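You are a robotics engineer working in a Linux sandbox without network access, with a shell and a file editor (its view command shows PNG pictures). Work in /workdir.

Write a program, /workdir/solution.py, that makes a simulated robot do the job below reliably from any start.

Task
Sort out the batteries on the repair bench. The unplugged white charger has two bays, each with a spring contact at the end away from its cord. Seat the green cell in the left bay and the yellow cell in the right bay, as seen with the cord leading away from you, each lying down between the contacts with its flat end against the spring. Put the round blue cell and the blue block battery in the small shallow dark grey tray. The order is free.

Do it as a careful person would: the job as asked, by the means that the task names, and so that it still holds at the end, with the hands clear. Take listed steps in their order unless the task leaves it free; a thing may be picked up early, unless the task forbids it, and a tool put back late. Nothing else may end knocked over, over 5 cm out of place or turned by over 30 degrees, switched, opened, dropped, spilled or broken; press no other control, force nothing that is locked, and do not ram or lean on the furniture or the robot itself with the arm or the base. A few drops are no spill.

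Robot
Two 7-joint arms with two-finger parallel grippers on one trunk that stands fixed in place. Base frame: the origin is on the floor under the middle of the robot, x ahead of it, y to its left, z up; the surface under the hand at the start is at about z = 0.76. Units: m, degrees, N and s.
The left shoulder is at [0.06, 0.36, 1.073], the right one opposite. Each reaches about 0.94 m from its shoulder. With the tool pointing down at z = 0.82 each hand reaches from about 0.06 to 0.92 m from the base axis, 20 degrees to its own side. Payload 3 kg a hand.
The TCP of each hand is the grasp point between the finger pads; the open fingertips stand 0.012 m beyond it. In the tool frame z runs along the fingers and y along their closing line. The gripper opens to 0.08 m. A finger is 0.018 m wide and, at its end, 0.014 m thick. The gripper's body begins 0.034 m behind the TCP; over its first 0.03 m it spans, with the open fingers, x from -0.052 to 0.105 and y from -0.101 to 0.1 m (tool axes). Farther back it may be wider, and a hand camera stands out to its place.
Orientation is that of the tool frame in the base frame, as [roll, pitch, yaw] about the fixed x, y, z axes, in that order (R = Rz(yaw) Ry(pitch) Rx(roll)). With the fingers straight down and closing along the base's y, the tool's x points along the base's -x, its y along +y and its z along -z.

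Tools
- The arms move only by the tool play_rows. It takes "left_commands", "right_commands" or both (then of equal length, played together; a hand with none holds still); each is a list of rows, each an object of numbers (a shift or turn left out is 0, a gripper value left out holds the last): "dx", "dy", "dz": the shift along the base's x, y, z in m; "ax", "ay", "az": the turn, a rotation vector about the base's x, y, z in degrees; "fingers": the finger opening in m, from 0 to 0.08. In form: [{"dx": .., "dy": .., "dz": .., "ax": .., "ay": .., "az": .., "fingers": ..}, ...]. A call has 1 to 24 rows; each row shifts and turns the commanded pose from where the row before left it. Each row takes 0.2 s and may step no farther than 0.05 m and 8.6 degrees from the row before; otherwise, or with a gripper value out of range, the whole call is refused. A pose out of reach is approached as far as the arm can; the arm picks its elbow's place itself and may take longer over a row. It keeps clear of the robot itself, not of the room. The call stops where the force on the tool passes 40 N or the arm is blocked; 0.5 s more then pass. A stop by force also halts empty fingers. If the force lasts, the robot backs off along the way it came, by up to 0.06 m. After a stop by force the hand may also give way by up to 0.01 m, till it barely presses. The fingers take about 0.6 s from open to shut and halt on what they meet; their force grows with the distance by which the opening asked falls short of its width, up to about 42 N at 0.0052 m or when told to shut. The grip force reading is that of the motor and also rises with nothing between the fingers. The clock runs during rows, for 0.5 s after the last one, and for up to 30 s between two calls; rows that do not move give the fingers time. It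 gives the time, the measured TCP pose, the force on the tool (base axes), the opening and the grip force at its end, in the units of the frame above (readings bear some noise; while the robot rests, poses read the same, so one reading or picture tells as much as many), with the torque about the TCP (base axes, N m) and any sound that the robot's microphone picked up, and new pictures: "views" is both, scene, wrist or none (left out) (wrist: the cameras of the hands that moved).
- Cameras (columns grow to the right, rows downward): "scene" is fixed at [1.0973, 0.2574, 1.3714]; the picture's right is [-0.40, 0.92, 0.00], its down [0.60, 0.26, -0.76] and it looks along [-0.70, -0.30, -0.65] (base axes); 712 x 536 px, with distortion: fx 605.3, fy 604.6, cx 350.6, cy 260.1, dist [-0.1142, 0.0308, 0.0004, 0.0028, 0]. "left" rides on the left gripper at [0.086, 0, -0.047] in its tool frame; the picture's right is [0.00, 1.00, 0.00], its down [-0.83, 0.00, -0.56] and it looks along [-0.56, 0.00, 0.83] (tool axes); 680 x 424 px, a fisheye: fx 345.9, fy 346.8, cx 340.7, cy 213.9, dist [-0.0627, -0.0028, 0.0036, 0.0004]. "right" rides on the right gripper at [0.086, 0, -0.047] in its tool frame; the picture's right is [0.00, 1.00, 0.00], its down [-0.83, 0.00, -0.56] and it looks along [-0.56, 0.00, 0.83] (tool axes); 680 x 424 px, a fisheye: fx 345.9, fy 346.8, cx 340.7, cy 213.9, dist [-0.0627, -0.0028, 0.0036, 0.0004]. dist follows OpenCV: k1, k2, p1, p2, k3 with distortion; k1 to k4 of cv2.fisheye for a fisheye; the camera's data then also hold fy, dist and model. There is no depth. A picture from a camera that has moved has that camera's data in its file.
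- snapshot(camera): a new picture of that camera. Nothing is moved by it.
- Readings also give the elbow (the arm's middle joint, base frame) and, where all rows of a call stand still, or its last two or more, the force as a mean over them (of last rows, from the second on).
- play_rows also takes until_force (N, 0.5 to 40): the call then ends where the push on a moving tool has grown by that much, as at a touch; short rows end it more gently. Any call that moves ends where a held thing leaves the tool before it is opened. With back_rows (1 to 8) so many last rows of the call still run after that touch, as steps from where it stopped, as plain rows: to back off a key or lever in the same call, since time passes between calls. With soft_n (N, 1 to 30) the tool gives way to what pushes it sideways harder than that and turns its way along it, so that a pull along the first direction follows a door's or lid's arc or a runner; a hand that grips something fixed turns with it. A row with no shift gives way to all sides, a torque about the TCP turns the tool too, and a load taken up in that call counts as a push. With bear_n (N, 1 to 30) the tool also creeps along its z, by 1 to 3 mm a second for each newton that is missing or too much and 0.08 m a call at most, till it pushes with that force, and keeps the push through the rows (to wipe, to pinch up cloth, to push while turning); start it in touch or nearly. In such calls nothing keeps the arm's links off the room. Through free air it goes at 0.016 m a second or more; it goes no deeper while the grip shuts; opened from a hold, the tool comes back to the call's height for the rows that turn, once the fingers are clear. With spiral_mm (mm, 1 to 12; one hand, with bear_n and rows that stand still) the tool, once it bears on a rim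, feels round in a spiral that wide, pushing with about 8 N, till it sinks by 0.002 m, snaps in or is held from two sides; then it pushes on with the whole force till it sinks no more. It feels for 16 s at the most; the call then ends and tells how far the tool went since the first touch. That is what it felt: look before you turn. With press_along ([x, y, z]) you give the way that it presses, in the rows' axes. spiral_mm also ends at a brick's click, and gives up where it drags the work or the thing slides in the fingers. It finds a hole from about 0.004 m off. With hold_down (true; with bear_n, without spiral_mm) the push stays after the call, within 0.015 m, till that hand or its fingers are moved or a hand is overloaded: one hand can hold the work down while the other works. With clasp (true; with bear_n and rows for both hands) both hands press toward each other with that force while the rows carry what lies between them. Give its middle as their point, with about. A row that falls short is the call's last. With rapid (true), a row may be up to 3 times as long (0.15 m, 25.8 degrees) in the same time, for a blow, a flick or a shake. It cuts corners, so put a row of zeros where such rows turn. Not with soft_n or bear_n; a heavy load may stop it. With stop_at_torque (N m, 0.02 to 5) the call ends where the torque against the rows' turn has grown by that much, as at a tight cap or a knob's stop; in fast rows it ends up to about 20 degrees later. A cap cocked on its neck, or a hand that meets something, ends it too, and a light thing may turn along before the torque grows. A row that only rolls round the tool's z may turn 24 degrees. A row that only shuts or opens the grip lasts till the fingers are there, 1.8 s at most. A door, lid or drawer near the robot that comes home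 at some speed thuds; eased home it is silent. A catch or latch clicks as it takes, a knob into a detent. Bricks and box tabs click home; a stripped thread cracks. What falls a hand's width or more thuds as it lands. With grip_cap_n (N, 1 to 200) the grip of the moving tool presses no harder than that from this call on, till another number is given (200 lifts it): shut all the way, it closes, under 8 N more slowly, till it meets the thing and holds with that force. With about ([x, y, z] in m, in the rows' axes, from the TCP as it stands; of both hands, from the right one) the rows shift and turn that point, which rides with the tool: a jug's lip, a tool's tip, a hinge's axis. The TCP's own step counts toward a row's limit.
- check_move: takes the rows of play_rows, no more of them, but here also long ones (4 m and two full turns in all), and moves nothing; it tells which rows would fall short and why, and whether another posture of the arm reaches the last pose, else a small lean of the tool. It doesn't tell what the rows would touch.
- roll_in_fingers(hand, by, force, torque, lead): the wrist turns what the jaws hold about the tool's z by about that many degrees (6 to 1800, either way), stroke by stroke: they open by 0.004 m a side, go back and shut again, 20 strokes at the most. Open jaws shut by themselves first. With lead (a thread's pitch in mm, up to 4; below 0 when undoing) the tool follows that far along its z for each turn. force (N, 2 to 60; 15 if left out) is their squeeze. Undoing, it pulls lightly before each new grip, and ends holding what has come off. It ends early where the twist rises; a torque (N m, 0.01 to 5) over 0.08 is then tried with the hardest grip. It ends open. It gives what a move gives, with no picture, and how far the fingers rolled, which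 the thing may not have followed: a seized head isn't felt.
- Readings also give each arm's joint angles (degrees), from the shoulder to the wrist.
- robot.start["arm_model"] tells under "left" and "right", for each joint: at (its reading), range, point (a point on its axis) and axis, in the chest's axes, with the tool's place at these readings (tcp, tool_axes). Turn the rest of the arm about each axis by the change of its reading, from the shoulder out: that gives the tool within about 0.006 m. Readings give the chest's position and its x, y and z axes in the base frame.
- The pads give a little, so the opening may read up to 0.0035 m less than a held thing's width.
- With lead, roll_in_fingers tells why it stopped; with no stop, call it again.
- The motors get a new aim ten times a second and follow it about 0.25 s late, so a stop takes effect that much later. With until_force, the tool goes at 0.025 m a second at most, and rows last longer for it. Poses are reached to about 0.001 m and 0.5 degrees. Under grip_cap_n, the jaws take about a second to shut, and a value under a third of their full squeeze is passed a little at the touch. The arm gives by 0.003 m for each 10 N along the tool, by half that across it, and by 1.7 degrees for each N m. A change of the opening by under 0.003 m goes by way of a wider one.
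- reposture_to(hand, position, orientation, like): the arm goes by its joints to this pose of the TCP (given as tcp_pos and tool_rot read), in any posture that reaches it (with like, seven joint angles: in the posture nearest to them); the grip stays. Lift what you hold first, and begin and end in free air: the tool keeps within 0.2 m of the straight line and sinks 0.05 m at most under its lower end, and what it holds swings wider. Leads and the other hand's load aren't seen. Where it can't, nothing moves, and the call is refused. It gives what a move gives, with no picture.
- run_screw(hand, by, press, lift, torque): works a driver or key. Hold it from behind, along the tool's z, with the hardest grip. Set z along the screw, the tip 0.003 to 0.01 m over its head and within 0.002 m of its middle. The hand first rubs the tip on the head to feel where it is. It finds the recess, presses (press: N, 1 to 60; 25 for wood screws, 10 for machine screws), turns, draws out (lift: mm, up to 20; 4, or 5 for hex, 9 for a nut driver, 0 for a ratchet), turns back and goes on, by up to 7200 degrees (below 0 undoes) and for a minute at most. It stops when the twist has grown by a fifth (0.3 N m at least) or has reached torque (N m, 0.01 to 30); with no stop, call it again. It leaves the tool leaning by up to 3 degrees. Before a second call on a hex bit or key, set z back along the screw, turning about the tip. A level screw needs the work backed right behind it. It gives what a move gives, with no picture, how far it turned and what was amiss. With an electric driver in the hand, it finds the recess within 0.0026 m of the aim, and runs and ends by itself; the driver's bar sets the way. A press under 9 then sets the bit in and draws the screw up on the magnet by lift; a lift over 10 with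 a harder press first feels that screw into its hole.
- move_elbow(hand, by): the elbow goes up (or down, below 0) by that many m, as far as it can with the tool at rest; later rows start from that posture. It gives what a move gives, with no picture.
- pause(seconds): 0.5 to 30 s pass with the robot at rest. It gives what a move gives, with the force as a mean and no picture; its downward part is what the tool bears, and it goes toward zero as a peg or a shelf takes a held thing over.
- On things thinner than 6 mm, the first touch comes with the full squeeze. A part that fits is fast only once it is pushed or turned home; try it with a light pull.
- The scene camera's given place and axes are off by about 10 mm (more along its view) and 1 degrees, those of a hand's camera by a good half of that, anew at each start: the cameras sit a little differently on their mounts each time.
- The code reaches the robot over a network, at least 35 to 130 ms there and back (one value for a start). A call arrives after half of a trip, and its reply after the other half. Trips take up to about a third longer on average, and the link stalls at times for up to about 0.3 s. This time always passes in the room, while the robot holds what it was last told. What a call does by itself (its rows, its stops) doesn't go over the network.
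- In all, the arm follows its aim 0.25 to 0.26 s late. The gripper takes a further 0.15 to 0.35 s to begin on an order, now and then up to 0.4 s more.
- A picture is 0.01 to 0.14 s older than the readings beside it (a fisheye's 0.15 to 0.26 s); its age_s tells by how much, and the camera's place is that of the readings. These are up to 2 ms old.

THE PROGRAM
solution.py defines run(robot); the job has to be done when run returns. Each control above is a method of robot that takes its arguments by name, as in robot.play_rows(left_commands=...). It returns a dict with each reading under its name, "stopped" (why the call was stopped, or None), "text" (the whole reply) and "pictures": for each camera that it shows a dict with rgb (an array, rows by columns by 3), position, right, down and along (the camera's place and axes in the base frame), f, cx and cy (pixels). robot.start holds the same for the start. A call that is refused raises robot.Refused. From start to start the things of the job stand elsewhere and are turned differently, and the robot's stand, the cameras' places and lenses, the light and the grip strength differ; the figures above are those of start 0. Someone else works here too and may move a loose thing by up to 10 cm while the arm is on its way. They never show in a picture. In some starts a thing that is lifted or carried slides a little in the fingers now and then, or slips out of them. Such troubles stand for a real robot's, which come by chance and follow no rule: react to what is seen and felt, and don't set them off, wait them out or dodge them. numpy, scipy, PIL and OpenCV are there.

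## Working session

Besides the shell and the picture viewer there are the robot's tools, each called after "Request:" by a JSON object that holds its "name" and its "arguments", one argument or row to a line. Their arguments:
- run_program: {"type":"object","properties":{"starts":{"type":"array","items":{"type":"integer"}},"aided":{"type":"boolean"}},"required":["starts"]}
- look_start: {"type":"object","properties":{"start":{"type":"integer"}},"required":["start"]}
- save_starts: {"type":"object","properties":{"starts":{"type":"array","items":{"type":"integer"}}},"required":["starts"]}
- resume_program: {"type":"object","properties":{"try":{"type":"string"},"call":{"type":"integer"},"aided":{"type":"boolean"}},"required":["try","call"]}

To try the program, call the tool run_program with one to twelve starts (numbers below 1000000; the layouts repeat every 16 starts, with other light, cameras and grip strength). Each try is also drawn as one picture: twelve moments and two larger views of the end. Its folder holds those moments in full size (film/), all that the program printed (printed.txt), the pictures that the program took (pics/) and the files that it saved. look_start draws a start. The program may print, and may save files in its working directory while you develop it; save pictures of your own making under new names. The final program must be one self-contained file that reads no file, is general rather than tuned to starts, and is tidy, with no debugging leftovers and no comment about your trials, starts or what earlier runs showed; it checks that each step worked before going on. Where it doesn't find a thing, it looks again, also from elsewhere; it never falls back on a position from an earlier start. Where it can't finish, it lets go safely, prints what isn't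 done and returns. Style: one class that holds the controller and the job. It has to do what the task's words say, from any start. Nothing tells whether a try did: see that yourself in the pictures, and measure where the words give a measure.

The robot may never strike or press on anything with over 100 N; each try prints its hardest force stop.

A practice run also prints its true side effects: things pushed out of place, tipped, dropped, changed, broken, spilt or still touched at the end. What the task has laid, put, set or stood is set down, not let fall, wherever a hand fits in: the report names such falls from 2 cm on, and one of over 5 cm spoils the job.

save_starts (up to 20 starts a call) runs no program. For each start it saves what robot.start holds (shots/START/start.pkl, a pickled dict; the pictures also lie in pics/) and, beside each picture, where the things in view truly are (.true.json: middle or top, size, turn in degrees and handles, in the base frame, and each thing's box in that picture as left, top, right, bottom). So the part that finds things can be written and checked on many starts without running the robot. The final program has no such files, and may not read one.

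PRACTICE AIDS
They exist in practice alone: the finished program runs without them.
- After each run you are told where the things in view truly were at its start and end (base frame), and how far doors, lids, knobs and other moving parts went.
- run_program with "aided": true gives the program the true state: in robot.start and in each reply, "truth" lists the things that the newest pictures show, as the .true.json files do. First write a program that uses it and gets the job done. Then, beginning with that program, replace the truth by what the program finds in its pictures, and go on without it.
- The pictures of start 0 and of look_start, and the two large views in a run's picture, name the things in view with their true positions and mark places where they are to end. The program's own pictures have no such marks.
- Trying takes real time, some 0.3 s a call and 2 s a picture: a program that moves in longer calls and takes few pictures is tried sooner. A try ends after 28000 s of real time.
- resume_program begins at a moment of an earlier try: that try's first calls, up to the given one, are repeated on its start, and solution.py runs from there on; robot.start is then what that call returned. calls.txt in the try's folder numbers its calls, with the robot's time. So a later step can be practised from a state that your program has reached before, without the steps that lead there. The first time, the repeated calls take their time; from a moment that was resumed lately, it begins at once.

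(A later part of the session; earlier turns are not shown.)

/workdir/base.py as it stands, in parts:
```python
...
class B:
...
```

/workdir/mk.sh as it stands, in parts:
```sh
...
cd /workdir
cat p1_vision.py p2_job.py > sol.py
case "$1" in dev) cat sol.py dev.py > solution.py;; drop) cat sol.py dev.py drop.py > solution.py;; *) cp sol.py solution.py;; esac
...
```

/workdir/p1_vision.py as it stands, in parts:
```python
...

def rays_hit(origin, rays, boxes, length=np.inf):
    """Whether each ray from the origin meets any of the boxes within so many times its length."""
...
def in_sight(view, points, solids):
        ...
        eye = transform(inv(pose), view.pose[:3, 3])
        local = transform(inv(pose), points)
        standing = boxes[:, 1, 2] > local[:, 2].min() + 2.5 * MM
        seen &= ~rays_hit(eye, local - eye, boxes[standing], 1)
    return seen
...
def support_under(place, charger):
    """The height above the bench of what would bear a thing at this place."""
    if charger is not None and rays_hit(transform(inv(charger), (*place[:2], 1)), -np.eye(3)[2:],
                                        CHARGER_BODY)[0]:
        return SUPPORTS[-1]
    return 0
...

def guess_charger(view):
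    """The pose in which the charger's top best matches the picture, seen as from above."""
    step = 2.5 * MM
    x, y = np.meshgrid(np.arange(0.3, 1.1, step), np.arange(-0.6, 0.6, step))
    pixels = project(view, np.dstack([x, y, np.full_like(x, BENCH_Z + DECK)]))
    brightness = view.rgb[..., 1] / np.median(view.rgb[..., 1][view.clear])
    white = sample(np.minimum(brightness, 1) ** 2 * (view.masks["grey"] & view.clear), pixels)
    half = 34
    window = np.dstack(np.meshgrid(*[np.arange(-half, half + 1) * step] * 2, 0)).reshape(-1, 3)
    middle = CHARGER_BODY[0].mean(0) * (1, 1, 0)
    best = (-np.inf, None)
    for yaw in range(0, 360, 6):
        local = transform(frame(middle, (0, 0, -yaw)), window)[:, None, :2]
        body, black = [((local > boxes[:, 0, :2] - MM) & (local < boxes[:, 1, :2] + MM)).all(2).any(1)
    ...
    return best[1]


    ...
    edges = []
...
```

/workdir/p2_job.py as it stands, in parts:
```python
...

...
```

View /workdir/v/a.png

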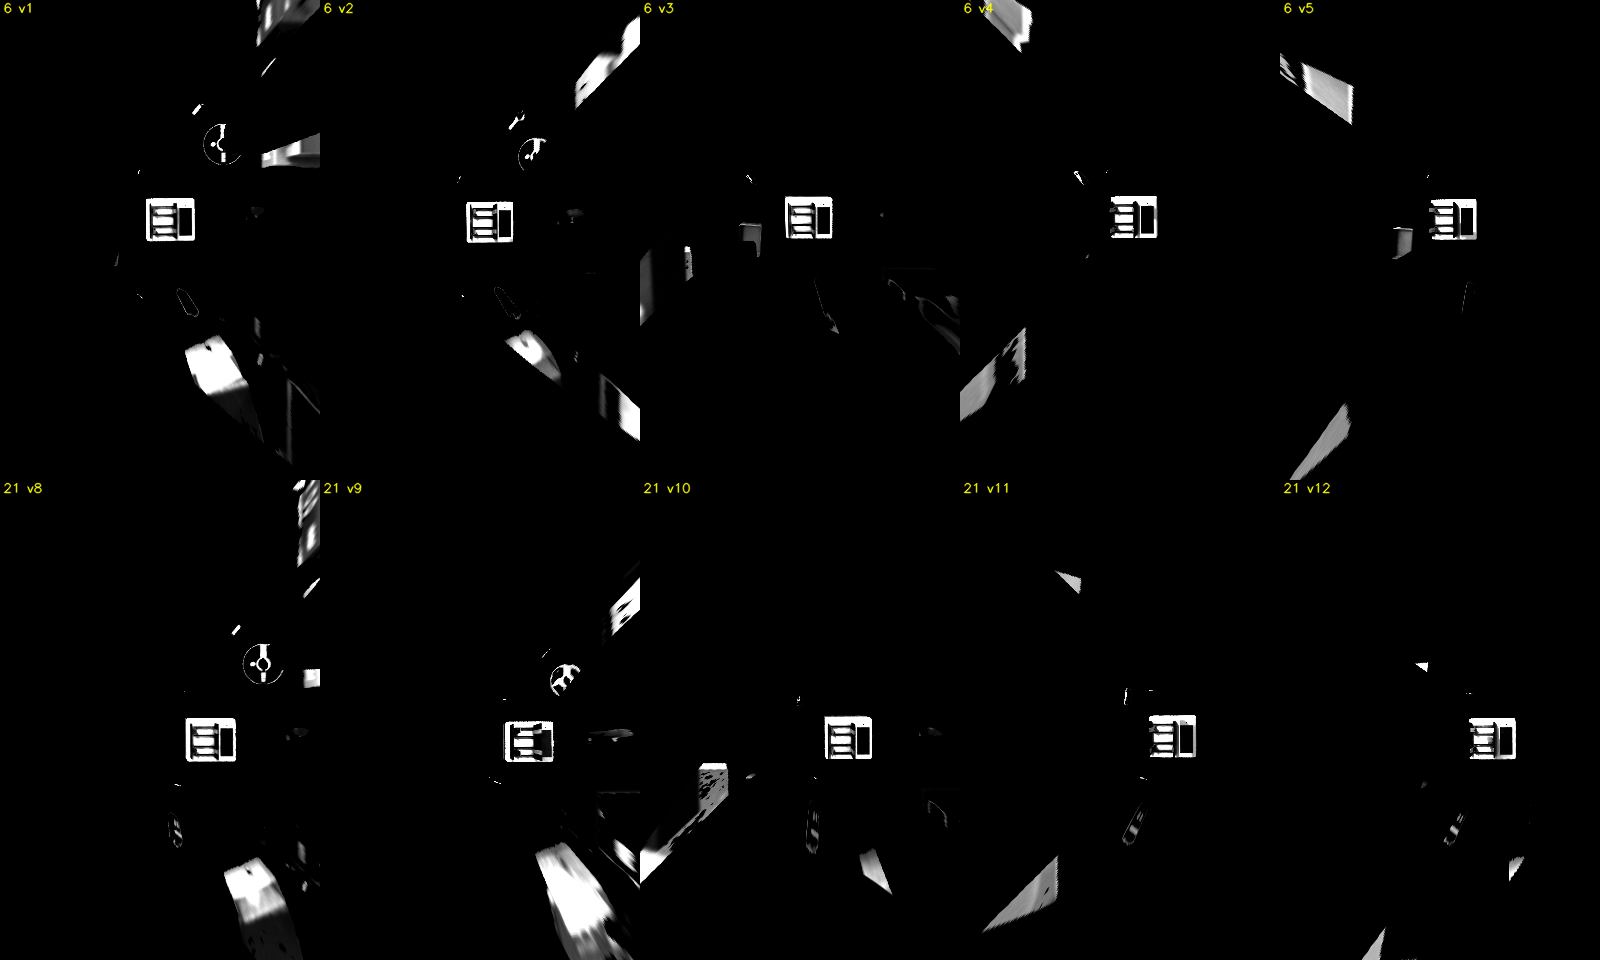

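```bash
cd /workdir && python - <<'E'
from ed import edit
edit('p1_vision.py',("def guess_charger(view):","def charger_edges("),'''def guess_charger(view):
    """The pose in which the charger's top best matches the picture, seen as from above.

    Several heights are tried, because the camera's place may not be known well yet.
    """
    step, half = 2.5 * MM, 34
    ticks = np.arange(-0.4, 0.4, step)
    x, y = np.meshgrid(view.pose[0, 3] + ticks, view.pose[1, 3] + ticks)
    brightness = view.rgb[..., 1] / np.median(view.rgb[..., 1][view.clear])
    white = np.minimum(brightness, 1) ** 2 * (view.masks["grey"] & view.clear)
    tops = {z: sample(white, project(view, np.dstack([x, y, np.full_like(x, z)])))
            for z in BENCH_Z + DECK + np.arange(-18, 19, 9) * MM}
    window = np.dstack(np.meshgrid(*[np.arange(-half, half + 1) * step] * 2, 0)).reshape(-1, 3)
    middle = CHARGER_BODY[0].mean(0) * (1, 1, 0)
    best = (-np.inf, None)
    for yaw in range(0, 360, 6):
        local = transform(frame(middle, (0, 0, -yaw)), window)
        pattern = over(local, CHARGER_BODY, MM).any(1) & ~over(local, CHARGER_BLACK, MM).any(1)
        pattern = cv2.GaussianBlur(np.float32(pattern).reshape(2 * half + 1, -1), (0, 0), 1.2)
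        for z, top in tops.items():
            scores = cv2.matchTemplate(top, pattern, cv2.TM_CCOEFF_NORMED)
            _, score, _, (column, row) = cv2.minMaxLoc(scores)
            place = (x[0, column + half], y[row + half, 0], z)
            best = max(best, (score, frame(place, (0, 0, yaw)) @ frame(-middle)), key=first)
    return best[1]


''',
'''def rays_hit(''','''def over(points, boxes, margin):
    """Whether each point is over or under each box, give or take a margin."""
    flat = points[:, None, :2]
    return ((flat > boxes[:, 0, :2] - margin) & (flat < boxes[:, 1, :2] + margin)).all(2)


def rays_hit(''',
'''    if charger is not None and rays_hit(transform(inv(charger), (*place[:2], 1)), -np.eye(3)[2:],
                                        CHARGER_BODY)[0]:
''','''    if charger is not None and over(transform(inv(charger), [place]), CHARGER_BODY, 0).any():
''')
edit('p2_job.py','''        local = transform(inv(pose), points)[:, None]
        over = ((local[..., :2] > boxes[:, 0, :2] - margin)
                & (local[..., :2] < boxes[:, 1, :2] + margin)).all(2)
        rise = (boxes[:, 1, 2] - local[..., 2])[over].max(initial=rise)
''','''        local = transform(inv(pose), points)
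        rise = (boxes[:, 1, 2] - local[:, 2:])[over(local, boxes, margin)].max(initial=rise)
''')
E
./mk.sh dev
cat > c3.py <<'E'
from bm import *
import time, multiprocessing as mp
cv2.setNumThreads(1)
def job(a):
    tag,i,l,ch,k=a
    v=V(l); rng=np.random.default_rng(i*7+k)
    true=v.pose@l['final_mount'] if l['final_mount'] is not None else None
    if k and true is not None: v.pose=true@frame(rng.normal(size=3)*(5,5,9)*MM,rng.normal(size=3)*0.6)
    t=time.process_time(); g=guess_charger(v); t1=time.process_time()-t; p=fit_charger(v,g,UNCALIBRATED)
    e=None
    if p is not None and true is not None: e=np.round(difference(ch,true@inv(v.pose)@p)[0]*1000,1)
    return tag,i,k,l['hand'],l['where'][-2],P(g),p is not None,e,t1, true is not None and P(v.pose@inv(true)@ch)
if __name__=='__main__':
    J=[]
    for tag,L in runs():
        ch=[l['charger'] for l in L if l['mount'] is not None and l['charger'] is not None][0]
        n=0
        for i,l in enumerate(L):
            if 'calibrate' in l['where'] or 'find_charger' in l['where']:
                n+=1
                if n<=12: J+=[(tag,i,l,ch,k) for k in range(3)]
    with mp.Pool(os.cpu_count()) as pool: R=pool.map(job,J)
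    for r in R:
        if not r[6] or (r[7] is not None and norm(r[7])>3): print(r)
    print(len(R),sum(r[6] for r in R),np.mean([r[8] for r in R]))
E
nproc; time OMP_NUM_THREADS=1 python c3.py
```

```text
2
('8/0', 0, 0, 'right', 'survey', '(823.0,124.1,777.0 yaw 0.0 el 0.0)', False, None, 0.555744943, '(759.8,-52.9,784.6 yaw -0.3 el 0.3)')
('8/0', 0, 1, 'right', 'survey', '(802.9,131.6,768.0 yaw 0.0 el 0.0)', False, None, 0.5510129229999999, '(766.2,-45.5,789.4 yaw 0.1 el 0.8)')
('8/0', 0, 2, 'right', 'survey', '(788.6,115.8,768.0 yaw 0.0 el 0.0)', False, None, 0.5570901739999998, '(759.8,-43.6,794.5 yaw 0.0 el 1.5)')
('8/0', 2, 0, 'right', 'inspect', '(791.2,97.7,768.0 yaw 0.0 el 0.0)', False, None, 0.556634743, '(759.6,-52.3,783.8 yaw -0.3 el 0.3)')
('8/0', 2, 1, 'right', 'inspect', '(791.6,133.8,777.0 yaw 0.0 el 0.0)', False, None, 0.5498008520000002, '(757.4,-55.8,781.4 yaw -0.2 el 0.3)')
('8/0', 2, 2, 'right', 'inspect', '(943.8,50.5,777.0 yaw 0.0 el 0.0)', False, None, 0.5549943729999995, '(762.8,-49.2,779.8 yaw 0.8 el -0.6)')
('8/0', 3, 0, 'right', 'inspect', '(945.3,42.7,768.0 yaw 0.0 el 0.0)', False, None, 0.5462604799999999, '(758.8,-52.8,783.1 yaw -0.3 el 0.3)')
('8/0', 3, 1, 'right', 'inspect', '(938.2,48.8,768.0 yaw 0.0 el 0.0)', False, None, 0.5474867799999998, '(747.3,-55.4,792.2 yaw 1.3 el 0.4)')
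('8/0', 3, 2, 'right', 'inspect', '(960.5,61.2,777.0 yaw 0.0 el 0.0)', False, None, 0.5601472450000005, '(761.7,-47.1,789.0 yaw 1.2 el 1.4)')
('8/0', 4, 0, 'right', 'inspect', '(807.5,114.0,768.0 yaw 0.0 el 0.0)', False, None, 0.5424847379999997, '(760.8,-49.5,783.1 yaw -0.3 el -0.5)')
('8/0', 4, 1, 'right', 'inspect', '(811.2,125.7,768.0 yaw 0.0 el 0.0)', False, None, 0.5478340209999999, '(759.7,-50.4,787.6 yaw 0.1 el 0.0)')
('8/0', 4, 2, 'right', 'inspect', '(788.8,89.5,795.0 yaw 0.0 el 0.0)', False, None, 0.5624512259999994, '(750.7,-52.8,794.9 yaw -1.3 el -0.7)')
('8/0', 5, 0, 'right', 'inspect', '(916.6,50.2,768.0 yaw 0.0 el 0.0)', False, None, 0.5204772589999997, '(757.5,-47.3,782.8 yaw -0.3 el -0.3)')
('8/0', 5, 1, 'right', 'inspect', '(859.3,137.5,768.0 yaw 0.0 el 0.0)', False, None, 0.5113736150000001, '(759.7,-46.4,786.6 yaw 0.3 el -0.1)')
('8/0', 5, 2, 'right', 'inspect', '(787.8,112.4,768.0 yaw 0.0 el 0.0)', False, None, 0.543505819, '(767.3,-56.2,793.0 yaw 0.1 el 0.4)')
('8/0', 6, 0, 'right', 'inspect', '(585.0,204.9,768.0 yaw 0.0 el 0.0)', False, None, 0.523145079999999, '(757.7,-47.1,783.4 yaw -0.3 el -0.4)')
('8/0', 6, 1, 'right', 'inspect', '(592.1,115.4,768.0 yaw 0.0 el 0.0)', False, None, 0.555958424, '(757.5,-48.3,793.2 yaw -1.1 el -0.4)')
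('8/0', 6, 2, 'right', 'inspect', '(911.4,32.4,777.0 yaw 0.0 el 0.0)', False, None, 0.5471210089999996, '(755.8,-58.2,782.7 yaw 0.0 el 0.6)')
('8/0', 27, 0, 'left', 'inspect', '(755.9,95.1,768.0 yaw 0.0 el 0.0)', False, None, 0.5232036119999997, '(757.9,-52.3,783.8 yaw -0.4 el -0.3)')
('8/0', 27, 2, 'left', 'inspect', '(791.1,115.4,768.0 yaw 0.0 el 0.0)', False, None, 0.5685879279999995, '(763.8,-44.8,777.2 yaw 0.9 el 0.3)')
('8/0', 28, 0, 'left', 'inspect', '(951.4,54.9,795.0 yaw 0.0 el 0.0)', False, None, 0.541765517, '(759.1,-52.4,784.2 yaw -0.4 el -0.2)')
('8/0', 28, 1, 'left', 'inspect', '(957.7,60.6,804.0 yaw 0.0 el 0.0)', False, None, 0.5490971909999995, '(764.5,-47.5,784.1 yaw 0.4 el 0.7)')
('8/0', 28, 2, 'left', 'inspect', '(955.8,65.2,786.0 yaw 0.0 el 0.0)', False, None, 0.5473895300000002, '(763.0,-53.3,778.1 yaw 0.2 el 0.9)')
('8/0', 29, 0, 'left', 'inspect', '(919.1,49.3,768.0 yaw 0.0 el 0.0)', False, None, 0.5653701579999986, '(755.7,-51.1,783.7 yaw -0.4 el -0.0)')
('8/0', 29, 1, 'left', 'inspect', '(945.4,53.5,768.0 yaw 0.0 el 0.0)', False, None, 0.5554398519999992, '(762.9,-60.4,768.5 yaw 0.5 el -0.3)')
('8/0', 29, 2, 'left', 'inspect', '(979.0,43.2,768.0 yaw 0.0 el 0.0)', False, None, 0.5657762290000008, '(757.0,-66.6,776.9 yaw 0.2 el 0.2)')
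('8/0', 30, 0, 'left', 'inspect', '(549.8,248.0,768.0 yaw 0.0 el 0.0)', False, None, 0.5752352820000013, '(756.8,-48.0,783.7 yaw -0.4 el 0.3)')
('8/0', 30, 1, 'left', 'inspect', '(744.1,100.1,768.0 yaw 0.0 el 0.0)', False, None, 0.5209787490000011, '(765.2,-44.9,793.3 yaw 1.1 el 0.2)')
('8/0', 30, 2, 'left', 'inspect', '(918.2,153.5,777.0 yaw 0.0 el 0.0)', False, None, 0.5317708959999976, '(758.6,-50.0,773.3 yaw 0.5 el 0.2)')
('8/0', 31, 0, 'left', 'inspect', '(911.3,49.9,768.0 yaw 0.0 el 0.0)', False, None, 0.5198134099999976, '(757.0,-48.3,783.6 yaw -0.3 el 0.3)')
('8/0', 31, 1, 'left', 'inspect', '(912.1,45.2,777.0 yaw 0.0 el 0.0)', False, None, 0.540853625999997, '(760.0,-56.5,779.0 yaw 0.2 el 0.1)')
('8/0', 31, 2, 'left', 'inspect', '(765.4,99.7,777.0 yaw 0.0 el 0.0)', False, None, 0.5492605720000014, '(759.1,-41.9,774.5 yaw -0.1 el 1.7)')
('10/0', 0, 0, 'right', 'survey', '(780.2,99.2,768.0 yaw 0.0 el 0.0)', False, None, 0.5558849650000006, '(759.4,-52.9,784.3 yaw -0.3 el 0.1)')
('10/0', 0, 1, 'right', 'survey', '(824.6,166.8,768.0 yaw 0.0 el 0.0)', False, None, 0.5621737049999993, '(766.1,-45.4,789.4 yaw 0.2 el 0.8)')
('10/0', 0, 2, 'right', 'survey', '(807.8,168.5,786.0 yaw 0.0 el 0.0)', False, None, 0.5500937300000004, '(759.6,-43.5,794.5 yaw 0.2 el 1.5)')
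('10/0', 3, 0, 'right', 'inspect', '(735.6,98.2,768.0 yaw 0.0 el 0.0)', False, None, 0.5489644899999995, '(759.3,-52.1,783.9 yaw -0.3 el 0.1)')
('10/0', 3, 1, 'right', 'inspect', '(776.0,119.5,786.0 yaw 0.0 el 0.0)', False, None, 0.5735530920000009, '(746.5,-54.5,793.1 yaw 1.4 el 0.4)')
('10/0', 3, 2, 'right', 'inspect', '(790.6,111.8,786.0 yaw 0.0 el 0.0)', False, None, 0.5655337280000019, '(762.4,-47.2,788.7 yaw 1.3 el 1.4)')
('10/0', 4, 0, 'right', 'inspect', '(925.5,64.5,777.0 yaw 0.0 el 0.0)', False, None, 0.557324401999999, '(758.7,-52.7,783.2 yaw -0.3 el 0.1)')
('10/0', 4, 1, 'right', 'inspect', '(946.6,50.8,777.0 yaw 0.0 el 0.0)', False, None, 0.5641265460000007, '(757.4,-52.0,787.5 yaw 0.3 el 0.1)')
('10/0', 4, 2, 'right', 'inspect', '(917.5,60.5,786.0 yaw 0.0 el 0.0)', False, None, 0.5855305059999978, '(755.4,-42.4,795.2 yaw -1.1 el 0.1)')
('10/0', 5, 0, 'right', 'inspect', '(808.1,107.4,768.0 yaw 0.0 el 0.0)', False, None, 0.5661758880000001, '(760.7,-49.5,783.0 yaw -0.3 el -0.6)')
('10/0', 5, 1, 'right', 'inspect', '(840.3,149.3,768.0 yaw 0.0 el 0.0)', False, None, 0.5621654850000013, '(761.5,-52.0,786.9 yaw 0.4 el -0.6)')
('10/0', 5, 2, 'right', 'inspect', '(812.7,120.7,768.0 yaw 0.0 el 0.0)', False, None, 0.5733315510000025, '(751.7,-59.5,793.2 yaw 0.2 el -0.7)')
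('10/0', 6, 0, 'right', 'inspect', '(920.8,55.0,768.0 yaw 0.0 el 0.0)', False, None, 0.5606283550000022, '(757.5,-47.3,782.7 yaw -0.3 el -0.1)')
('10/0', 6, 1, 'right', 'inspect', '(911.6,50.4,777.0 yaw 0.0 el 0.0)', False, None, 0.5382579790000008, '(758.2,-48.1,794.0 yaw -1.0 el -0.6)')
('10/0', 6, 2, 'right', 'inspect', '(919.4,54.4,768.0 yaw 0.0 el 0.0)', False, None, 0.5344062859999994, '(757.4,-58.7,782.0 yaw 0.1 el 0.7)')
('10/0', 7, 0, 'right', 'inspect', '(605.3,139.9,768.0 yaw 0.0 el 0.0)', False, None, 0.5319635839999997, '(757.5,-47.0,783.4 yaw -0.3 el -0.2)')
('10/0', 7, 1, 'right', 'inspect', '(593.6,154.4,768.0 yaw 0.0 el 0.0)', False, None, 0.5828963239999965, '(754.0,-54.4,780.9 yaw 0.8 el -0.9)')
('10/0', 7, 2, 'right', 'inspect', '(513.1,-215.8,777.0 yaw 6.0 el 0.0)', False, None, 0.5762533609999991, '(761.8,-47.5,782.6 yaw 0.5 el 0.8)')
('10/0', 22, 0, 'left', 'inspect', '(791.6,105.6,768.0 yaw 0.0 el 0.0)', False, None, 0.5768926619999988, '(757.9,-52.4,783.9 yaw -0.2 el -0.3)')
('10/0', 22, 1, 'left', 'inspect', '(802.2,126.6,768.0 yaw 0.0 el 0.0)', False, None, 0.5764883499999982, '(751.6,-45.2,784.7 yaw 2.1 el -0.1)')
('10/0', 22, 2, 'left', 'inspect', '(802.0,96.2,768.0 yaw 0.0 el 0.0)', False, None, 0.5903276279999972, '(755.4,-51.0,795.3 yaw 0.1 el 0.9)')
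('10/0', 23, 0, 'left', 'inspect', '(963.0,68.7,786.0 yaw 0.0 el 0.0)', False, None, 0.5689797779999992, '(759.1,-52.3,784.2 yaw -0.2 el -0.3)')
('10/0', 23, 1, 'left', 'inspect', '(924.4,52.6,777.0 yaw 0.0 el 0.0)', False, None, 0.5767000519999996, '(759.9,-47.5,784.0 yaw -0.1 el 0.8)')
('10/0', 23, 2, 'left', 'inspect', '(924.3,45.8,777.0 yaw 0.0 el 0.0)', False, None, 0.585414575999998, '(761.2,-49.7,785.0 yaw -1.0 el -1.3)')
('10/0', 24, 0, 'left', 'inspect', '(953.5,53.7,768.0 yaw 0.0 el 0.0)', False, None, 0.5924924070000017, '(755.6,-51.1,783.5 yaw -0.2 el -0.1)')
('10/0', 24, 1, 'left', 'inspect', '(1004.5,42.9,795.0 yaw 0.0 el 0.0)', False, None, 0.5942579980000033, '(762.8,-56.2,772.9 yaw -0.1 el 0.3)')
('10/0', 24, 2, 'left', 'inspect', '(988.1,41.6,768.0 yaw 0.0 el 0.0)', False, None, 0.5898416969999971, '(758.5,-49.5,794.7 yaw 0.5 el 0.8)')
('10/0', 25, 0, 'left', 'inspect', '(876.9,141.5,777.0 yaw 0.0 el 0.0)', False, None, 0.5958356889999976, '(756.7,-48.0,783.5 yaw -0.2 el 0.3)')
('10/0', 25, 1, 'left', 'inspect', '(514.5,263.6,768.0 yaw 0.0 el 0.0)', False, None, 0.5888154570000026, '(762.4,-48.0,788.3 yaw 1.2 el 1.0)')
('10/0', 25, 2, 'left', 'inspect', '(809.6,151.1,768.0 yaw 0.0 el 0.0)', False, None, 0.5879901869999955, '(769.3,-58.0,791.4 yaw 0.5 el -0.1)')
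('10/0', 26, 0, 'left', 'inspect', '(882.9,95.7,777.0 yaw 0.0 el 0.0)', False, None, 0.5607602070000001, '(756.8,-48.3,783.5 yaw -0.1 el 0.3)')
('10/0', 26, 1, 'left', 'inspect', '(907.4,39.7,768.0 yaw 0.0 el 0.0)', False, None, 0.550556972, '(754.7,-57.1,778.2 yaw 1.1 el 0.6)')
('10/0', 26, 2, 'left', 'inspect', '(769.2,96.2,777.0 yaw 0.0 el 0.0)', False, None, 0.5875758050000002, '(752.2,-49.0,788.2 yaw -0.7 el 0.0)')
('10/5', 0, 0, 'right', 'survey', '(821.0,193.3,777.0 yaw 6.0 el 0.0)', False, None, 0.5678223299999998, '(804.1,47.9,785.5 yaw -0.0 el -0.0)')
('10/5', 0, 1, 'right', 'survey', '(827.6,203.6,777.0 yaw 18.0 el 0.0)', False, None, 0.5530631929999998, '(814.9,54.8,791.2 yaw 0.2 el 0.8)')
('10/5', 0, 2, 'right', 'survey', '(812.3,204.8,795.0 yaw 6.0 el 0.0)', False, None, 0.559827324, '(808.5,56.6,798.0 yaw 0.2 el 1.5)')
('10/5', 1, 0, 'left', 'inspect', '(829.5,180.1,777.0 yaw 48.0 el 0.0)', False, None, 0.5533778030000001, '(799.3,51.3,786.0 yaw 0.4 el 0.1)')
('10/5', 1, 1, 'left', 'inspect', '(815.0,236.2,768.0 yaw 0.0 el 0.0)', False, None, 0.5555949849999999, '(794.2,36.3,793.4 yaw -0.6 el 0.2)')
('10/5', 1, 2, 'left', 'inspect', '(839.7,216.0,777.0 yaw 0.0 el 0.0)', False, None, 0.5593345240000005, '(797.9,48.8,797.7 yaw 0.8 el -0.4)')
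('10/5', 2, 0, 'left', 'inspect', '(1002.4,150.1,768.0 yaw 0.0 el 0.0)', False, None, 0.5471023410000004, '(798.8,50.6,785.4 yaw 0.5 el 0.1)')
('10/5', 2, 1, 'left', 'inspect', '(997.0,133.2,795.0 yaw 0.0 el 0.0)', False, None, 0.5504855119999998, '(806.5,43.4,781.5 yaw 0.1 el 0.3)')
('10/5', 2, 2, 'left', 'inspect', '(1014.2,152.4,777.0 yaw 0.0 el 0.0)', False, None, 0.5641399979999999, '(814.2,49.0,781.1 yaw 1.0 el -0.7)')
('10/5', 3, 0, 'left', 'inspect', '(1030.4,68.1,768.0 yaw 0.0 el 0.0)', False, None, 0.5329154140000005, '(807.4,58.3,787.2 yaw 0.4 el 0.4)')
('10/5', 3, 1, 'left', 'inspect', '(994.3,-0.8,768.0 yaw 0.0 el 0.0)', False, None, 0.5180135979999996, '(802.2,62.2,793.0 yaw 1.4 el 0.2)')
('10/5', 3, 2, 'left', 'inspect', '(1033.9,99.4,768.0 yaw 0.0 el 0.0)', False, None, 0.5458375499999999, '(810.3,47.7,788.6 yaw 1.3 el -0.5)')
('10/5', 4, 0, 'left', 'inspect', '(864.5,194.3,777.0 yaw 0.0 el 0.0)', False, None, 0.5328753249999991, '(815.0,49.7,787.3 yaw 0.4 el -0.1)')
('10/5', 4, 1, 'left', 'inspect', '(957.1,153.0,768.0 yaw 0.0 el 0.0)', False, None, 0.5751367310000006, '(807.4,52.1,787.5 yaw 0.3 el -0.1)')
('10/5', 4, 2, 'left', 'inspect', '(850.7,193.1,804.0 yaw 0.0 el 0.0)', False, None, 0.5688758069999995, '(806.8,42.5,796.2 yaw -1.1 el -0.1)')
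('10/5', 5, 0, 'left', 'inspect', '(824.0,204.5,768.0 yaw 0.0 el 0.0)', False, None, 0.5277497810000007, '(814.6,51.3,787.5 yaw 0.4 el -0.0)')
('10/5', 5, 1, 'left', 'inspect', '(577.7,348.2,768.0 yaw 0.0 el 0.0)', False, None, 0.5502027110000007, '(808.2,54.6,787.3 yaw 0.4 el -0.0)')
('10/5', 5, 2, 'left', 'inspect', '(574.6,364.6,768.0 yaw 0.0 el 0.0)', False, None, 0.5815904829999994, '(816.2,46.4,795.0 yaw 0.2 el 0.5)')
('10/5', 8, 0, 'right', 'inspect', '(828.7,206.5,768.0 yaw 0.0 el 0.0)', False, None, 0.548972581000001, '(803.8,48.5,785.5 yaw -0.0 el -0.0)')
('10/5', 8, 1, 'right', 'inspect', '(825.4,207.0,768.0 yaw 0.0 el 0.0)', False, None, 0.551606232000001, '(815.2,53.3,776.1 yaw 0.1 el -0.8)')
('10/5', 8, 2, 'right', 'inspect', '(841.9,210.6,768.0 yaw 0.0 el 0.0)', False, None, 0.5535040819999999, '(797.5,44.2,801.2 yaw -0.1 el 0.8)')
('10/5', 9, 0, 'right', 'inspect', '(990.6,-75.8,795.0 yaw 0.0 el 0.0)', False, None, 0.5437028390000016, '(803.8,49.1,784.9 yaw -0.1 el -0.1)')
('10/5', 9, 1, 'right', 'inspect', '(807.5,200.4,777.0 yaw 0.0 el 0.0)', False, None, 0.5306888940000007, '(795.3,47.8,791.2 yaw 0.5 el -0.4)')
('10/5', 9, 2, 'right', 'inspect', '(1003.5,-86.7,795.0 yaw 0.0 el 0.0)', False, None, 0.5436972100000013, '(818.0,45.1,781.2 yaw -0.1 el 0.9)')
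('10/5', 10, 0, 'right', 'inspect', '(843.2,226.5,768.0 yaw 0.0 el 0.0)', False, None, 0.5482037710000007, '(808.2,46.9,786.4 yaw -0.0 el 0.2)')
('10/5', 10, 1, 'right', 'inspect', '(832.2,216.0,768.0 yaw 0.0 el 0.0)', False, None, 0.5073498349999994, '(805.6,51.7,788.0 yaw 0.1 el -0.4)')
('10/5', 10, 2, 'right', 'inspect', '(943.0,260.2,768.0 yaw 0.0 el 0.0)', False, None, 0.505475165, '(814.2,55.4,785.0 yaw 0.2 el 1.0)')
('10/5', 11, 0, 'right', 'inspect', '(895.2,212.4,768.0 yaw 0.0 el 0.0)', False, None, 0.5258235499999984, '(810.1,51.5,787.1 yaw 0.0 el 0.0)')
('10/5', 11, 1, 'right', 'inspect', '(819.4,240.0,768.0 yaw 0.0 el 0.0)', False, None, 0.5193940080000026, '(804.5,52.2,790.4 yaw 0.6 el -0.6)')
('10/5', 11, 2, 'right', 'inspect', '(818.9,216.5,768.0 yaw 0.0 el 0.0)', False, None, 0.5243300809999987, '(807.3,45.3,780.3 yaw 0.5 el -0.3)')
('10/5', 12, 0, 'right', 'inspect', '(971.4,169.7,768.0 yaw 0.0 el 0.0)', False, None, 0.5315010140000034, '(809.9,50.8,787.2 yaw 0.0 el 0.1)')
('10/5', 12, 1, 'right', 'inspect', '(962.9,131.2,786.0 yaw 0.0 el 0.0)', False, None, 0.5162044779999988, '(812.5,41.9,791.2 yaw 0.0 el -0.6)')
('10/5', 12, 2, 'right', 'inspect', '(821.5,269.0,768.0 yaw 0.0 el 0.0)', False, None, 0.5416661579999982, '(808.5,60.6,781.4 yaw -0.4 el 0.4)')
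('11/12', 0, 0, 'right', 'survey', '(576.3,45.9,777.0 yaw 12.0 el 0.0)', False, None, 0.5451336009999999, '(805.9,-56.3,782.4 yaw 0.4 el -0.0)')
('11/12', 0, 2, 'right', 'survey', '(597.1,-69.9,795.0 yaw 0.0 el 0.0)', False, None, 0.5525493319999981, '(808.9,-44.7,795.7 yaw -0.1 el 1.5)')
('11/12', 2, 0, 'right', 'inspect', '(968.2,40.1,768.0 yaw 0.0 el 0.0)', False, None, 0.555657925000002, '(806.1,-57.7,782.3 yaw 0.4 el -0.0)')
('11/12', 2, 1, 'right', 'inspect', '(844.4,134.1,768.0 yaw 0.0 el 0.0)', False, None, 0.5537061320000021, '(806.7,-56.5,781.2 yaw -0.3 el 0.3)')
('11/12', 2, 2, 'right', 'inspect', '(834.2,123.2,768.0 yaw 0.0 el 0.0)', False, None, 0.5611420949999975, '(812.2,-49.9,780.1 yaw 0.8 el -0.6)')
('11/12', 3, 1, 'right', 'inspect', '(829.4,97.5,768.0 yaw 0.0 el 0.0)', False, None, 0.5354753670000001, '(795.5,-56.5,790.1 yaw 1.2 el 0.5)')
('11/12', 4, 0, 'right', 'inspect', '(878.1,113.6,768.0 yaw 0.0 el 0.0)', False, None, 0.538437806000001, '(813.0,-51.2,783.2 yaw 0.4 el 0.4)')
< truncated lines 107-355 >
...'inspect', '(942.2,130.7,768.0 yaw 0.0 el 0.0)', False, None, 0.5741787999999985, '(808.0,51.2,787.4 yaw -0.0 el -0.1)')
('13/21', 4, 2, 'left', 'inspect', '(825.8,190.9,768.0 yaw 0.0 el 0.0)', False, None, 0.5659556469999956, '(807.5,41.2,796.2 yaw -1.4 el -0.1)')
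('13/21', 5, 0, 'left', 'inspect', '(924.6,178.3,768.0 yaw 0.0 el 0.0)', False, None, 0.5816088830000012, '(807.1,42.9,781.3 yaw 0.2 el -0.2)')
('13/21', 5, 1, 'left', 'inspect', '(853.6,333.4,768.0 yaw 0.0 el 0.0)', False, None, 0.5898463869999944, '(808.9,53.7,787.2 yaw 0.1 el -0.0)')
('13/21', 5, 2, 'left', 'inspect', '(940.9,124.7,768.0 yaw 0.0 el 0.0)', False, None, 0.6159153660000243, '(817.2,45.3,794.7 yaw -0.1 el 0.5)')
('13/21', 8, 0, 'right', 'inspect', '(830.1,200.2,777.0 yaw 0.0 el 0.0)', False, None, 0.6333740949999935, False)
('13/21', 8, 1, 'right', 'inspect', '(830.1,200.2,777.0 yaw 0.0 el 0.0)', False, None, 0.582471972999997, False)
('13/21', 8, 2, 'right', 'inspect', '(830.1,200.2,777.0 yaw 0.0 el 0.0)', False, None, 0.5676711379999801, False)
('13/21', 9, 0, 'right', 'inspect', '(986.6,-65.6,795.0 yaw 12.0 el 0.0)', False, None, 0.5657302270000173, False)
('13/21', 9, 1, 'right', 'inspect', '(986.6,-65.6,795.0 yaw 12.0 el 0.0)', False, None, 0.5422692390000066, False)
('13/21', 9, 2, 'right', 'inspect', '(986.6,-65.6,795.0 yaw 12.0 el 0.0)', False, None, 0.5521316319999983, False)
('13/21', 10, 0, 'right', 'inspect', '(833.0,220.8,768.0 yaw 0.0 el 0.0)', False, None, 0.5539346609999996, False)
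('13/21', 10, 1, 'right', 'inspect', '(833.0,220.8,768.0 yaw 0.0 el 0.0)', False, None, 0.5609323560000234, False)
('13/21', 10, 2, 'right', 'inspect', '(833.0,220.8,768.0 yaw 0.0 el 0.0)', False, None, 0.5812075540000023, False)
('13/21', 11, 0, 'right', 'inspect', '(969.4,153.3,777.0 yaw 0.0 el 0.0)', False, None, 0.5808548839999901, False)
('13/21', 11, 1, 'right', 'inspect', '(969.4,153.3,777.0 yaw 0.0 el 0.0)', False, None, 0.5951668879999943, False)
('13/21', 11, 2, 'right', 'inspect', '(969.4,153.3,777.0 yaw 0.0 el 0.0)', False, None, 0.5885633169999949, False)
('13/21', 12, 0, 'right', 'inspect', '(822.1,256.1,768.0 yaw 18.0 el 0.0)', False, None, 0.575984171000016, False)
('13/21', 12, 1, 'right', 'inspect', '(822.1,256.1,768.0 yaw 18.0 el 0.0)', False, None, 0.6203489179999906, False)
('13/21', 12, 2, 'right', 'inspect', '(822.1,256.1,768.0 yaw 18.0 el 0.0)', False, None, 0.609710051999997, False)
('13/21', 13, 0, 'right', 'survey', '(812.3,190.7,786.0 yaw 0.0 el 0.0)', False, None, 0.6062901930000066, False)
('13/21', 13, 1, 'right', 'survey', '(812.3,190.7,786.0 yaw 0.0 el 0.0)', False, None, 0.6151503179999906, False)
('13/21', 13, 2, 'right', 'survey', '(812.3,190.7,786.0 yaw 0.0 el 0.0)', False, None, 0.5968629299999861, False)
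('13/6', 1, 0, 'right', 'inspect', '(901.0,28.5,804.0 yaw 6.0 el 0.0)', False, None, 0.5680458880000003, False)
('13/6', 1, 1, 'right', 'inspect', '(901.0,28.5,804.0 yaw 6.0 el 0.0)', False, None, 0.5365235069999983, False)
('13/6', 1, 2, 'right', 'inspect', '(901.0,28.5,804.0 yaw 6.0 el 0.0)', False, None, 0.553802673000007, False)
('13/6', 2, 0, 'right', 'inspect', '(914.7,-199.0,795.0 yaw 0.0 el 0.0)', False, None, 0.5526579520000041, False)
('13/6', 2, 1, 'right', 'inspect', '(914.7,-199.0,795.0 yaw 0.0 el 0.0)', False, None, 0.5776662220000048, False)
('13/6', 2, 2, 'right', 'inspect', '(914.7,-199.0,795.0 yaw 0.0 el 0.0)', False, None, 0.6034551329999829, False)
('13/6', 3, 0, 'right', 'inspect', '(469.4,142.1,768.0 yaw 0.0 el 0.0)', False, None, 0.6473106490000191, False)
('13/6', 3, 1, 'right', 'inspect', '(469.4,142.1,768.0 yaw 0.0 el 0.0)', False, None, 0.5925131570000133, False)
('13/6', 3, 2, 'right', 'inspect', '(469.4,142.1,768.0 yaw 0.0 el 0.0)', False, None, 0.6347837619999837, False)
('13/6', 4, 0, 'right', 'inspect', '(557.6,191.6,768.0 yaw 0.0 el 0.0)', False, None, 0.6189179689999946, False)
('13/6', 4, 1, 'right', 'inspect', '(557.6,191.6,768.0 yaw 0.0 el 0.0)', False, None, 0.6246528100000148, False)
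('13/6', 4, 2, 'right', 'inspect', '(557.6,191.6,768.0 yaw 0.0 el 0.0)', False, None, 0.6204582189999996, False)
('13/6', 5, 0, 'right', 'inspect', '(515.7,174.9,768.0 yaw -156.0 el 0.0)', False, None, 0.6213447810000048, False)
('13/6', 5, 1, 'right', 'inspect', '(515.7,174.9,768.0 yaw -156.0 el 0.0)', False, None, 0.6009440589999997, False)
('13/6', 5, 2, 'right', 'inspect', '(515.7,174.9,768.0 yaw -156.0 el 0.0)', False, None, 0.5956868389999954, False)
('13/6', 7, 0, 'right', 'inspect', '(866.1,39.3,786.0 yaw 0.0 el 0.0)', False, None, 0.5801691540000036, False)
('13/6', 7, 1, 'right', 'inspect', '(866.1,39.3,786.0 yaw 0.0 el 0.0)', False, None, 0.5738126509999972, False)
('13/6', 7, 2, 'right', 'inspect', '(866.1,39.3,786.0 yaw 0.0 el 0.0)', False, None, 0.5663909069999988, False)
('13/6', 8, 0, 'right', 'inspect', '(876.0,48.8,768.0 yaw 0.0 el 0.0)', False, None, 0.5917924080000034, False)
('13/6', 8, 1, 'right', 'inspect', '(876.0,48.8,768.0 yaw 0.0 el 0.0)', False, None, 0.621366480000006, False)
('13/6', 8, 2, 'right', 'inspect', '(876.0,48.8,768.0 yaw 0.0 el 0.0)', False, None, 0.6097260049999988, False)
('13/6', 9, 0, 'right', 'inspect', '(491.1,166.0,777.0 yaw 0.0 el 0.0)', False, None, 0.5911707480000246, False)
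('13/6', 9, 1, 'right', 'inspect', '(491.1,166.0,777.0 yaw 0.0 el 0.0)', False, None, 0.5922619289999886, False)
('13/6', 9, 2, 'right', 'inspect', '(491.1,166.0,777.0 yaw 0.0 el 0.0)', False, None, 0.586251046000001, False)
('13/6', 10, 0, 'right', 'inspect', '(464.3,75.9,768.0 yaw 0.0 el 0.0)', False, None, 0.5897850849999884, False)
('13/6', 10, 1, 'right', 'inspect', '(464.3,75.9,768.0 yaw 0.0 el 0.0)', False, None, 0.5964328670000043, False)
('13/6', 10, 2, 'right', 'inspect', '(464.3,75.9,768.0 yaw 0.0 el 0.0)', False, None, 0.5948531989999992, False)
('13/6', 11, 0, 'right', 'inspect', '(475.1,34.3,795.0 yaw 0.0 el 0.0)', False, None, 0.574082188999995, False)
('13/6', 11, 1, 'right', 'inspect', '(475.1,34.3,795.0 yaw 0.0 el 0.0)', False, None, 0.5763891520000186, False)
('13/6', 11, 2, 'right', 'inspect', '(475.1,34.3,795.0 yaw 0.0 el 0.0)', False, None, 0.5935193390000109, False)
('13/7', 0, 0, 'right', 'survey', '(753.9,173.2,768.0 yaw 6.0 el 0.0)', False, None, 0.568824989999996, '(711.4,-4.2,776.5 yaw -0.2 el -0.0)')
('13/7', 0, 1, 'right', 'survey', '(790.9,210.9,768.0 yaw 0.0 el 0.0)', False, None, 0.5871775340000056, '(716.6,3.8,789.4 yaw 0.1 el 0.8)')
('13/7', 0, 2, 'right', 'survey', '(766.6,167.6,768.0 yaw 0.0 el 0.0)', False, None, 0.5457021389999852, '(710.3,5.7,794.5 yaw -0.0 el 1.5)')
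('13/7', 1, 0, 'right', 'inspect', '(868.0,103.5,768.0 yaw 0.0 el 0.0)', False, None, 0.5411062180000101, '(711.3,-3.3,777.2 yaw -0.2 el -0.0)')
('13/7', 1, 1, 'right', 'inspect', '(745.2,150.8,768.0 yaw 0.0 el 0.0)', False, None, 0.5433306280000068, '(697.3,-15.2,791.4 yaw -0.7 el 0.2)')
('13/7', 1, 2, 'right', 'inspect', '(890.2,112.9,768.0 yaw 0.0 el 0.0)', False, None, 0.541640147999999, '(698.9,-2.6,798.8 yaw 0.6 el -0.4)')
('13/7', 2, 0, 'right', 'inspect', '(755.1,144.6,768.0 yaw 0.0 el 0.0)', False, None, 0.573310929999991, '(711.1,-1.7,778.4 yaw -0.2 el -0.0)')
('13/7', 2, 1, 'right', 'inspect', '(887.8,103.7,768.0 yaw 0.0 el 0.0)', False, None, 0.5819714440000041, '(707.1,-6.9,780.5 yaw -0.2 el 0.3)')
('13/7', 2, 2, 'right', 'inspect', '(925.1,-149.6,795.0 yaw 0.0 el 0.0)', False, None, 0.6196811969999771, '(715.1,-1.0,779.1 yaw 0.8 el -0.6)')
('13/7', 3, 0, 'right', 'inspect', '(785.2,133.9,786.0 yaw 0.0 el 0.0)', False, None, 0.6046062819999918, '(709.6,1.9,778.9 yaw -0.2 el 1.0)')
('13/7', 3, 1, 'right', 'inspect', '(796.2,162.0,768.0 yaw 0.0 el 0.0)', False, None, 0.5833078639999769, '(712.7,-10.4,792.8 yaw 1.3 el -0.2)')
('13/7', 3, 2, 'right', 'inspect', '(788.8,199.1,768.0 yaw 0.0 el 0.0)', False, None, 0.5780759030000127, '(704.5,4.0,790.1 yaw 1.2 el 0.5)')
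('13/7', 4, 0, 'right', 'inspect', '(865.7,89.5,768.0 yaw 0.0 el 0.0)', False, None, 0.5745588210000108, '(705.8,0.5,779.4 yaw -0.2 el 0.0)')
('13/7', 4, 1, 'right', 'inspect', '(871.8,100.3,768.0 yaw 0.0 el 0.0)', False, None, 0.5469571110000118, '(708.5,1.1,787.6 yaw 0.1 el -0.1)')
('13/7', 4, 2, 'right', 'inspect', '(633.0,188.0,768.0 yaw 0.0 el 0.0)', False, None, 0.5582820550000065, '(711.6,-8.0,794.7 yaw -1.3 el -0.1)')
('13/7', 5, 0, 'right', 'inspect', '(481.3,-172.7,777.0 yaw 0.0 el 0.0)', False, None, 0.539556196999996, '(705.7,0.6,778.2 yaw -0.2 el 0.2)')
('13/7', 5, 1, 'right', 'inspect', '(862.8,123.2,777.0 yaw 0.0 el 0.0)', False, None, 0.5513744620000125, '(711.1,2.7,787.3 yaw 0.3 el -0.2)')
('13/7', 5, 2, 'right', 'inspect', '(474.6,179.9,786.0 yaw 0.0 el 0.0)', False, None, 0.5814806639999972, '(716.5,-8.0,793.9 yaw 0.1 el 0.3)')
('13/7', 16, 0, 'left', 'inspect', '(913.0,114.7,768.0 yaw 0.0 el 0.0)', False, None, 0.5842417940000075, '(711.0,-4.3,779.5 yaw -0.4 el -0.7)')
('13/7', 16, 1, 'left', 'inspect', '(888.2,130.5,786.0 yaw 0.0 el 0.0)', False, None, 0.6252633999999944, '(713.2,8.9,790.1 yaw -0.9 el 1.3)')
('13/7', 16, 2, 'left', 'inspect', '(917.7,128.3,795.0 yaw 0.0 el 0.0)', False, None, 0.6067986040000051, '(703.4,-3.3,792.8 yaw 0.3 el -0.5)')
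('13/7', 17, 0, 'left', 'inspect', '(907.2,97.5,768.0 yaw 0.0 el 0.0)', False, None, 0.6465712090000011, '(704.6,-3.5,779.0 yaw -0.3 el -0.1)')
('13/7', 17, 1, 'left', 'inspect', '(724.4,145.1,768.0 yaw 0.0 el 0.0)', False, None, 0.6397148429999788, '(708.3,-4.9,789.6 yaw 1.1 el 0.5)')
('13/7', 17, 2, 'left', 'inspect', '(931.3,92.6,768.0 yaw 0.0 el 0.0)', False, None, 0.6091841719999991, '(709.6,-1.1,784.3 yaw 0.2 el 0.9)')
('13/7', 18, 0, 'left', 'inspect', '(754.9,161.3,768.0 yaw 0.0 el 0.0)', False, None, 0.6041900819999739, '(705.5,2.9,779.1 yaw -0.4 el 0.7)')
('13/7', 18, 1, 'left', 'inspect', '(761.6,179.0,768.0 yaw 0.0 el 0.0)', False, None, 0.6331406249999816, '(711.3,10.2,777.5 yaw -1.4 el -0.3)')
('13/7', 18, 2, 'left', 'inspect', '(802.3,139.2,768.0 yaw 0.0 el 0.0)', False, None, 0.5933270360000051, '(720.7,-5.0,787.8 yaw 0.7 el 0.3)')
('13/7', 19, 0, 'left', 'inspect', '(861.2,116.3,786.0 yaw 0.0 el 0.0)', False, None, 0.5680051870000113, '(705.0,2.3,779.3 yaw -0.4 el 0.7)')
('13/7', 19, 1, 'left', 'inspect', '(769.8,146.1,768.0 yaw 0.0 el 0.0)', False, None, 0.5494289009999989, '(706.7,-5.7,783.3 yaw 0.3 el -0.4)')
('13/7', 19, 2, 'left', 'inspect', '(803.0,260.0,786.0 yaw 0.0 el 0.0)', False, None, 0.5533376829999952, '(707.3,-6.9,789.5 yaw 1.4 el -0.6)')
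('13/9', 0, 0, 'right', 'survey', '(702.5,-176.1,777.0 yaw -72.0 el 0.0)', False, None, 0.5787265940000168, '(711.3,-1.9,778.6 yaw 0.0 el 0.1)')
('13/9', 0, 1, 'right', 'survey', '(758.5,-189.3,777.0 yaw 180.0 el 0.0)', False, None, 0.558482945999998, '(716.1,5.2,789.3 yaw 0.1 el 0.8)')
('13/9', 0, 2, 'right', 'survey', '(737.2,-175.6,768.0 yaw -90.0 el 0.0)', False, None, 0.5954274599999962, '(709.7,7.2,794.5 yaw 0.1 el 1.5)')
('13/9', 3, 0, 'right', 'inspect', '(866.2,101.9,777.0 yaw 6.0 el 0.0)', False, None, 0.6288957129999915, '(711.2,-1.7,778.7 yaw 0.0 el 0.1)')
('13/9', 3, 1, 'right', 'inspect', '(862.1,94.7,795.0 yaw 30.0 el 0.0)', False, None, 0.585257184999989, '(696.6,-3.7,793.0 yaw 1.3 el 0.4)')
('13/9', 3, 2, 'right', 'inspect', '(897.9,96.4,777.0 yaw 102.0 el 0.0)', False, None, 0.6229414199999894, '(712.6,3.4,788.8 yaw 1.2 el 1.4)')
('13/9', 4, 0, 'right', 'inspect', '(882.7,113.6,768.0 yaw 0.0 el 0.0)', False, None, 0.6001841510000077, '(710.9,-1.1,779.1 yaw 0.0 el 0.1)')
('13/9', 4, 1, 'right', 'inspect', '(934.2,-172.4,795.0 yaw 0.0 el 0.0)', False, None, 0.6507116980000092, '(707.4,-1.2,787.5 yaw 0.2 el 0.1)')
('13/9', 4, 2, 'right', 'inspect', '(900.6,114.9,768.0 yaw 0.0 el 0.0)', False, None, 0.6390230990000134, '(705.9,8.5,795.3 yaw -1.2 el 0.1)')
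('13/9', 5, 0, 'right', 'inspect', '(520.7,99.1,768.0 yaw 0.0 el 0.0)', False, None, 0.6228497200000049, '(709.7,3.9,779.4 yaw 0.0 el 0.4)')
('13/9', 5, 1, 'right', 'inspect', '(495.3,141.2,777.0 yaw 0.0 el 0.0)', False, None, 0.6268782699999917, '(711.4,-1.2,786.9 yaw 0.4 el -0.6)')
('13/9', 5, 2, 'right', 'inspect', '(547.8,130.2,768.0 yaw 0.0 el 0.0)', False, None, 0.622863370999994, '(701.7,-8.7,793.3 yaw 0.1 el -0.7)')
('13/9', 6, 0, 'right', 'inspect', '(487.4,150.1,768.0 yaw 0.0 el 0.0)', False, None, 0.5934808260000182, '(704.7,2.6,779.5 yaw 0.0 el -0.1)')
('13/9', 6, 1, 'right', 'inspect', '(877.8,118.0,768.0 yaw 0.0 el 0.0)', False, None, 0.5980844590000061, '(708.2,2.9,794.0 yaw -1.1 el -0.5)')
('13/9', 6, 2, 'right', 'inspect', '(578.1,184.4,768.0 yaw 0.0 el 0.0)', False, None, 0.615319894999999, '(707.3,-7.9,782.1 yaw 0.0 el 0.7)')
('13/9', 7, 0, 'right', 'inspect', '(488.0,-124.8,786.0 yaw 0.0 el 0.0)', False, None, 0.566815867999992, '(705.0,3.0,779.0 yaw 0.0 el -0.1)')
('13/9', 7, 1, 'right', 'inspect', '(856.3,111.6,768.0 yaw 0.0 el 0.0)', False, None, 0.5732153210000206, '(703.9,-3.7,781.1 yaw 0.7 el -1.0)')
('13/9', 7, 2, 'right', 'inspect', '(473.3,-186.3,777.0 yaw 0.0 el 0.0)', False, None, 0.573841850000008, '(712.0,3.2,782.5 yaw 0.5 el 0.8)')
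('13/9', 16, 1, 'left', 'inspect', '(748.4,285.2,768.0 yaw 0.0 el 0.0)', False, None, 0.6203858290000142, '(713.9,12.2,788.8 yaw -0.9 el 1.3)')
('13/9', 17, 0, 'left', 'inspect', '(894.9,109.1,768.0 yaw 0.0 el 0.0)', False, None, 0.5867361149999795, '(709.9,1.1,778.2 yaw -0.1 el 0.1)')
('13/9', 17, 1, 'left', 'inspect', '(914.6,118.2,768.0 yaw 0.0 el 0.0)', False, None, 0.5910582870000098, '(712.3,0.1,789.1 yaw 1.1 el 0.4)')
('13/9', 17, 2, 'left', 'inspect', '(867.5,110.6,777.0 yaw 12.0 el 0.0)', False, None, 0.5910057060000042, '(708.0,1.7,783.6 yaw 0.2 el 0.6)')
('13/9', 18, 0, 'left', 'inspect', '(882.8,101.3,768.0 yaw 0.0 el 0.0)', False, None, 0.5943291369999883, '(708.2,-1.5,778.4 yaw -0.1 el 0.1)')
('13/9', 18, 1, 'left', 'inspect', '(889.5,100.9,768.0 yaw 0.0 el 0.0)', False, None, 0.5940859579999938, '(696.6,4.1,777.7 yaw -1.3 el -0.3)')
('13/9', 18, 2, 'left', 'inspect', '(911.8,108.9,768.0 yaw 0.0 el 0.0)', False, None, 0.5951005699999996, '(712.2,12.9,787.6 yaw 0.7 el 0.7)')
('13/9', 19, 0, 'left', 'inspect', '(499.3,164.5,768.0 yaw 0.0 el 0.0)', False, None, 0.583610144000005, '(705.6,0.3,778.4 yaw -0.1 el -0.1)')
('13/9', 19, 1, 'left', 'inspect', '(861.6,94.4,777.0 yaw 0.0 el 0.0)', False, None, 0.5931026490000022, '(705.7,-3.6,782.4 yaw 0.4 el -0.3)')
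('13/9', 19, 2, 'left', 'inspect', '(507.9,360.6,795.0 yaw 0.0 el 0.0)', False, None, 0.6047797829999979, '(707.1,-5.5,790.8 yaw 1.4 el -0.8)')
('13/9', 20, 0, 'left', 'inspect', '(477.6,276.0,768.0 yaw 0.0 el 0.0)', False, None, 0.609639484999974, '(705.8,0.0,778.2 yaw -0.1 el -0.1)')
('13/9', 20, 1, 'left', 'inspect', '(531.3,138.4,777.0 yaw 0.0 el 0.0)', False, None, 0.5846993950000012, '(699.0,5.8,791.7 yaw 0.2 el -0.4)')
('13/9', 20, 2, 'left', 'inspect', '(874.3,107.3,768.0 yaw 0.0 el 0.0)', False, None, 0.5590795660000083, '(718.8,3.9,780.4 yaw 0.2 el 0.5)')
501 34 0.571706730209581
real	2m54.609s
user	5m31.473s
sys	0m11.014s
```

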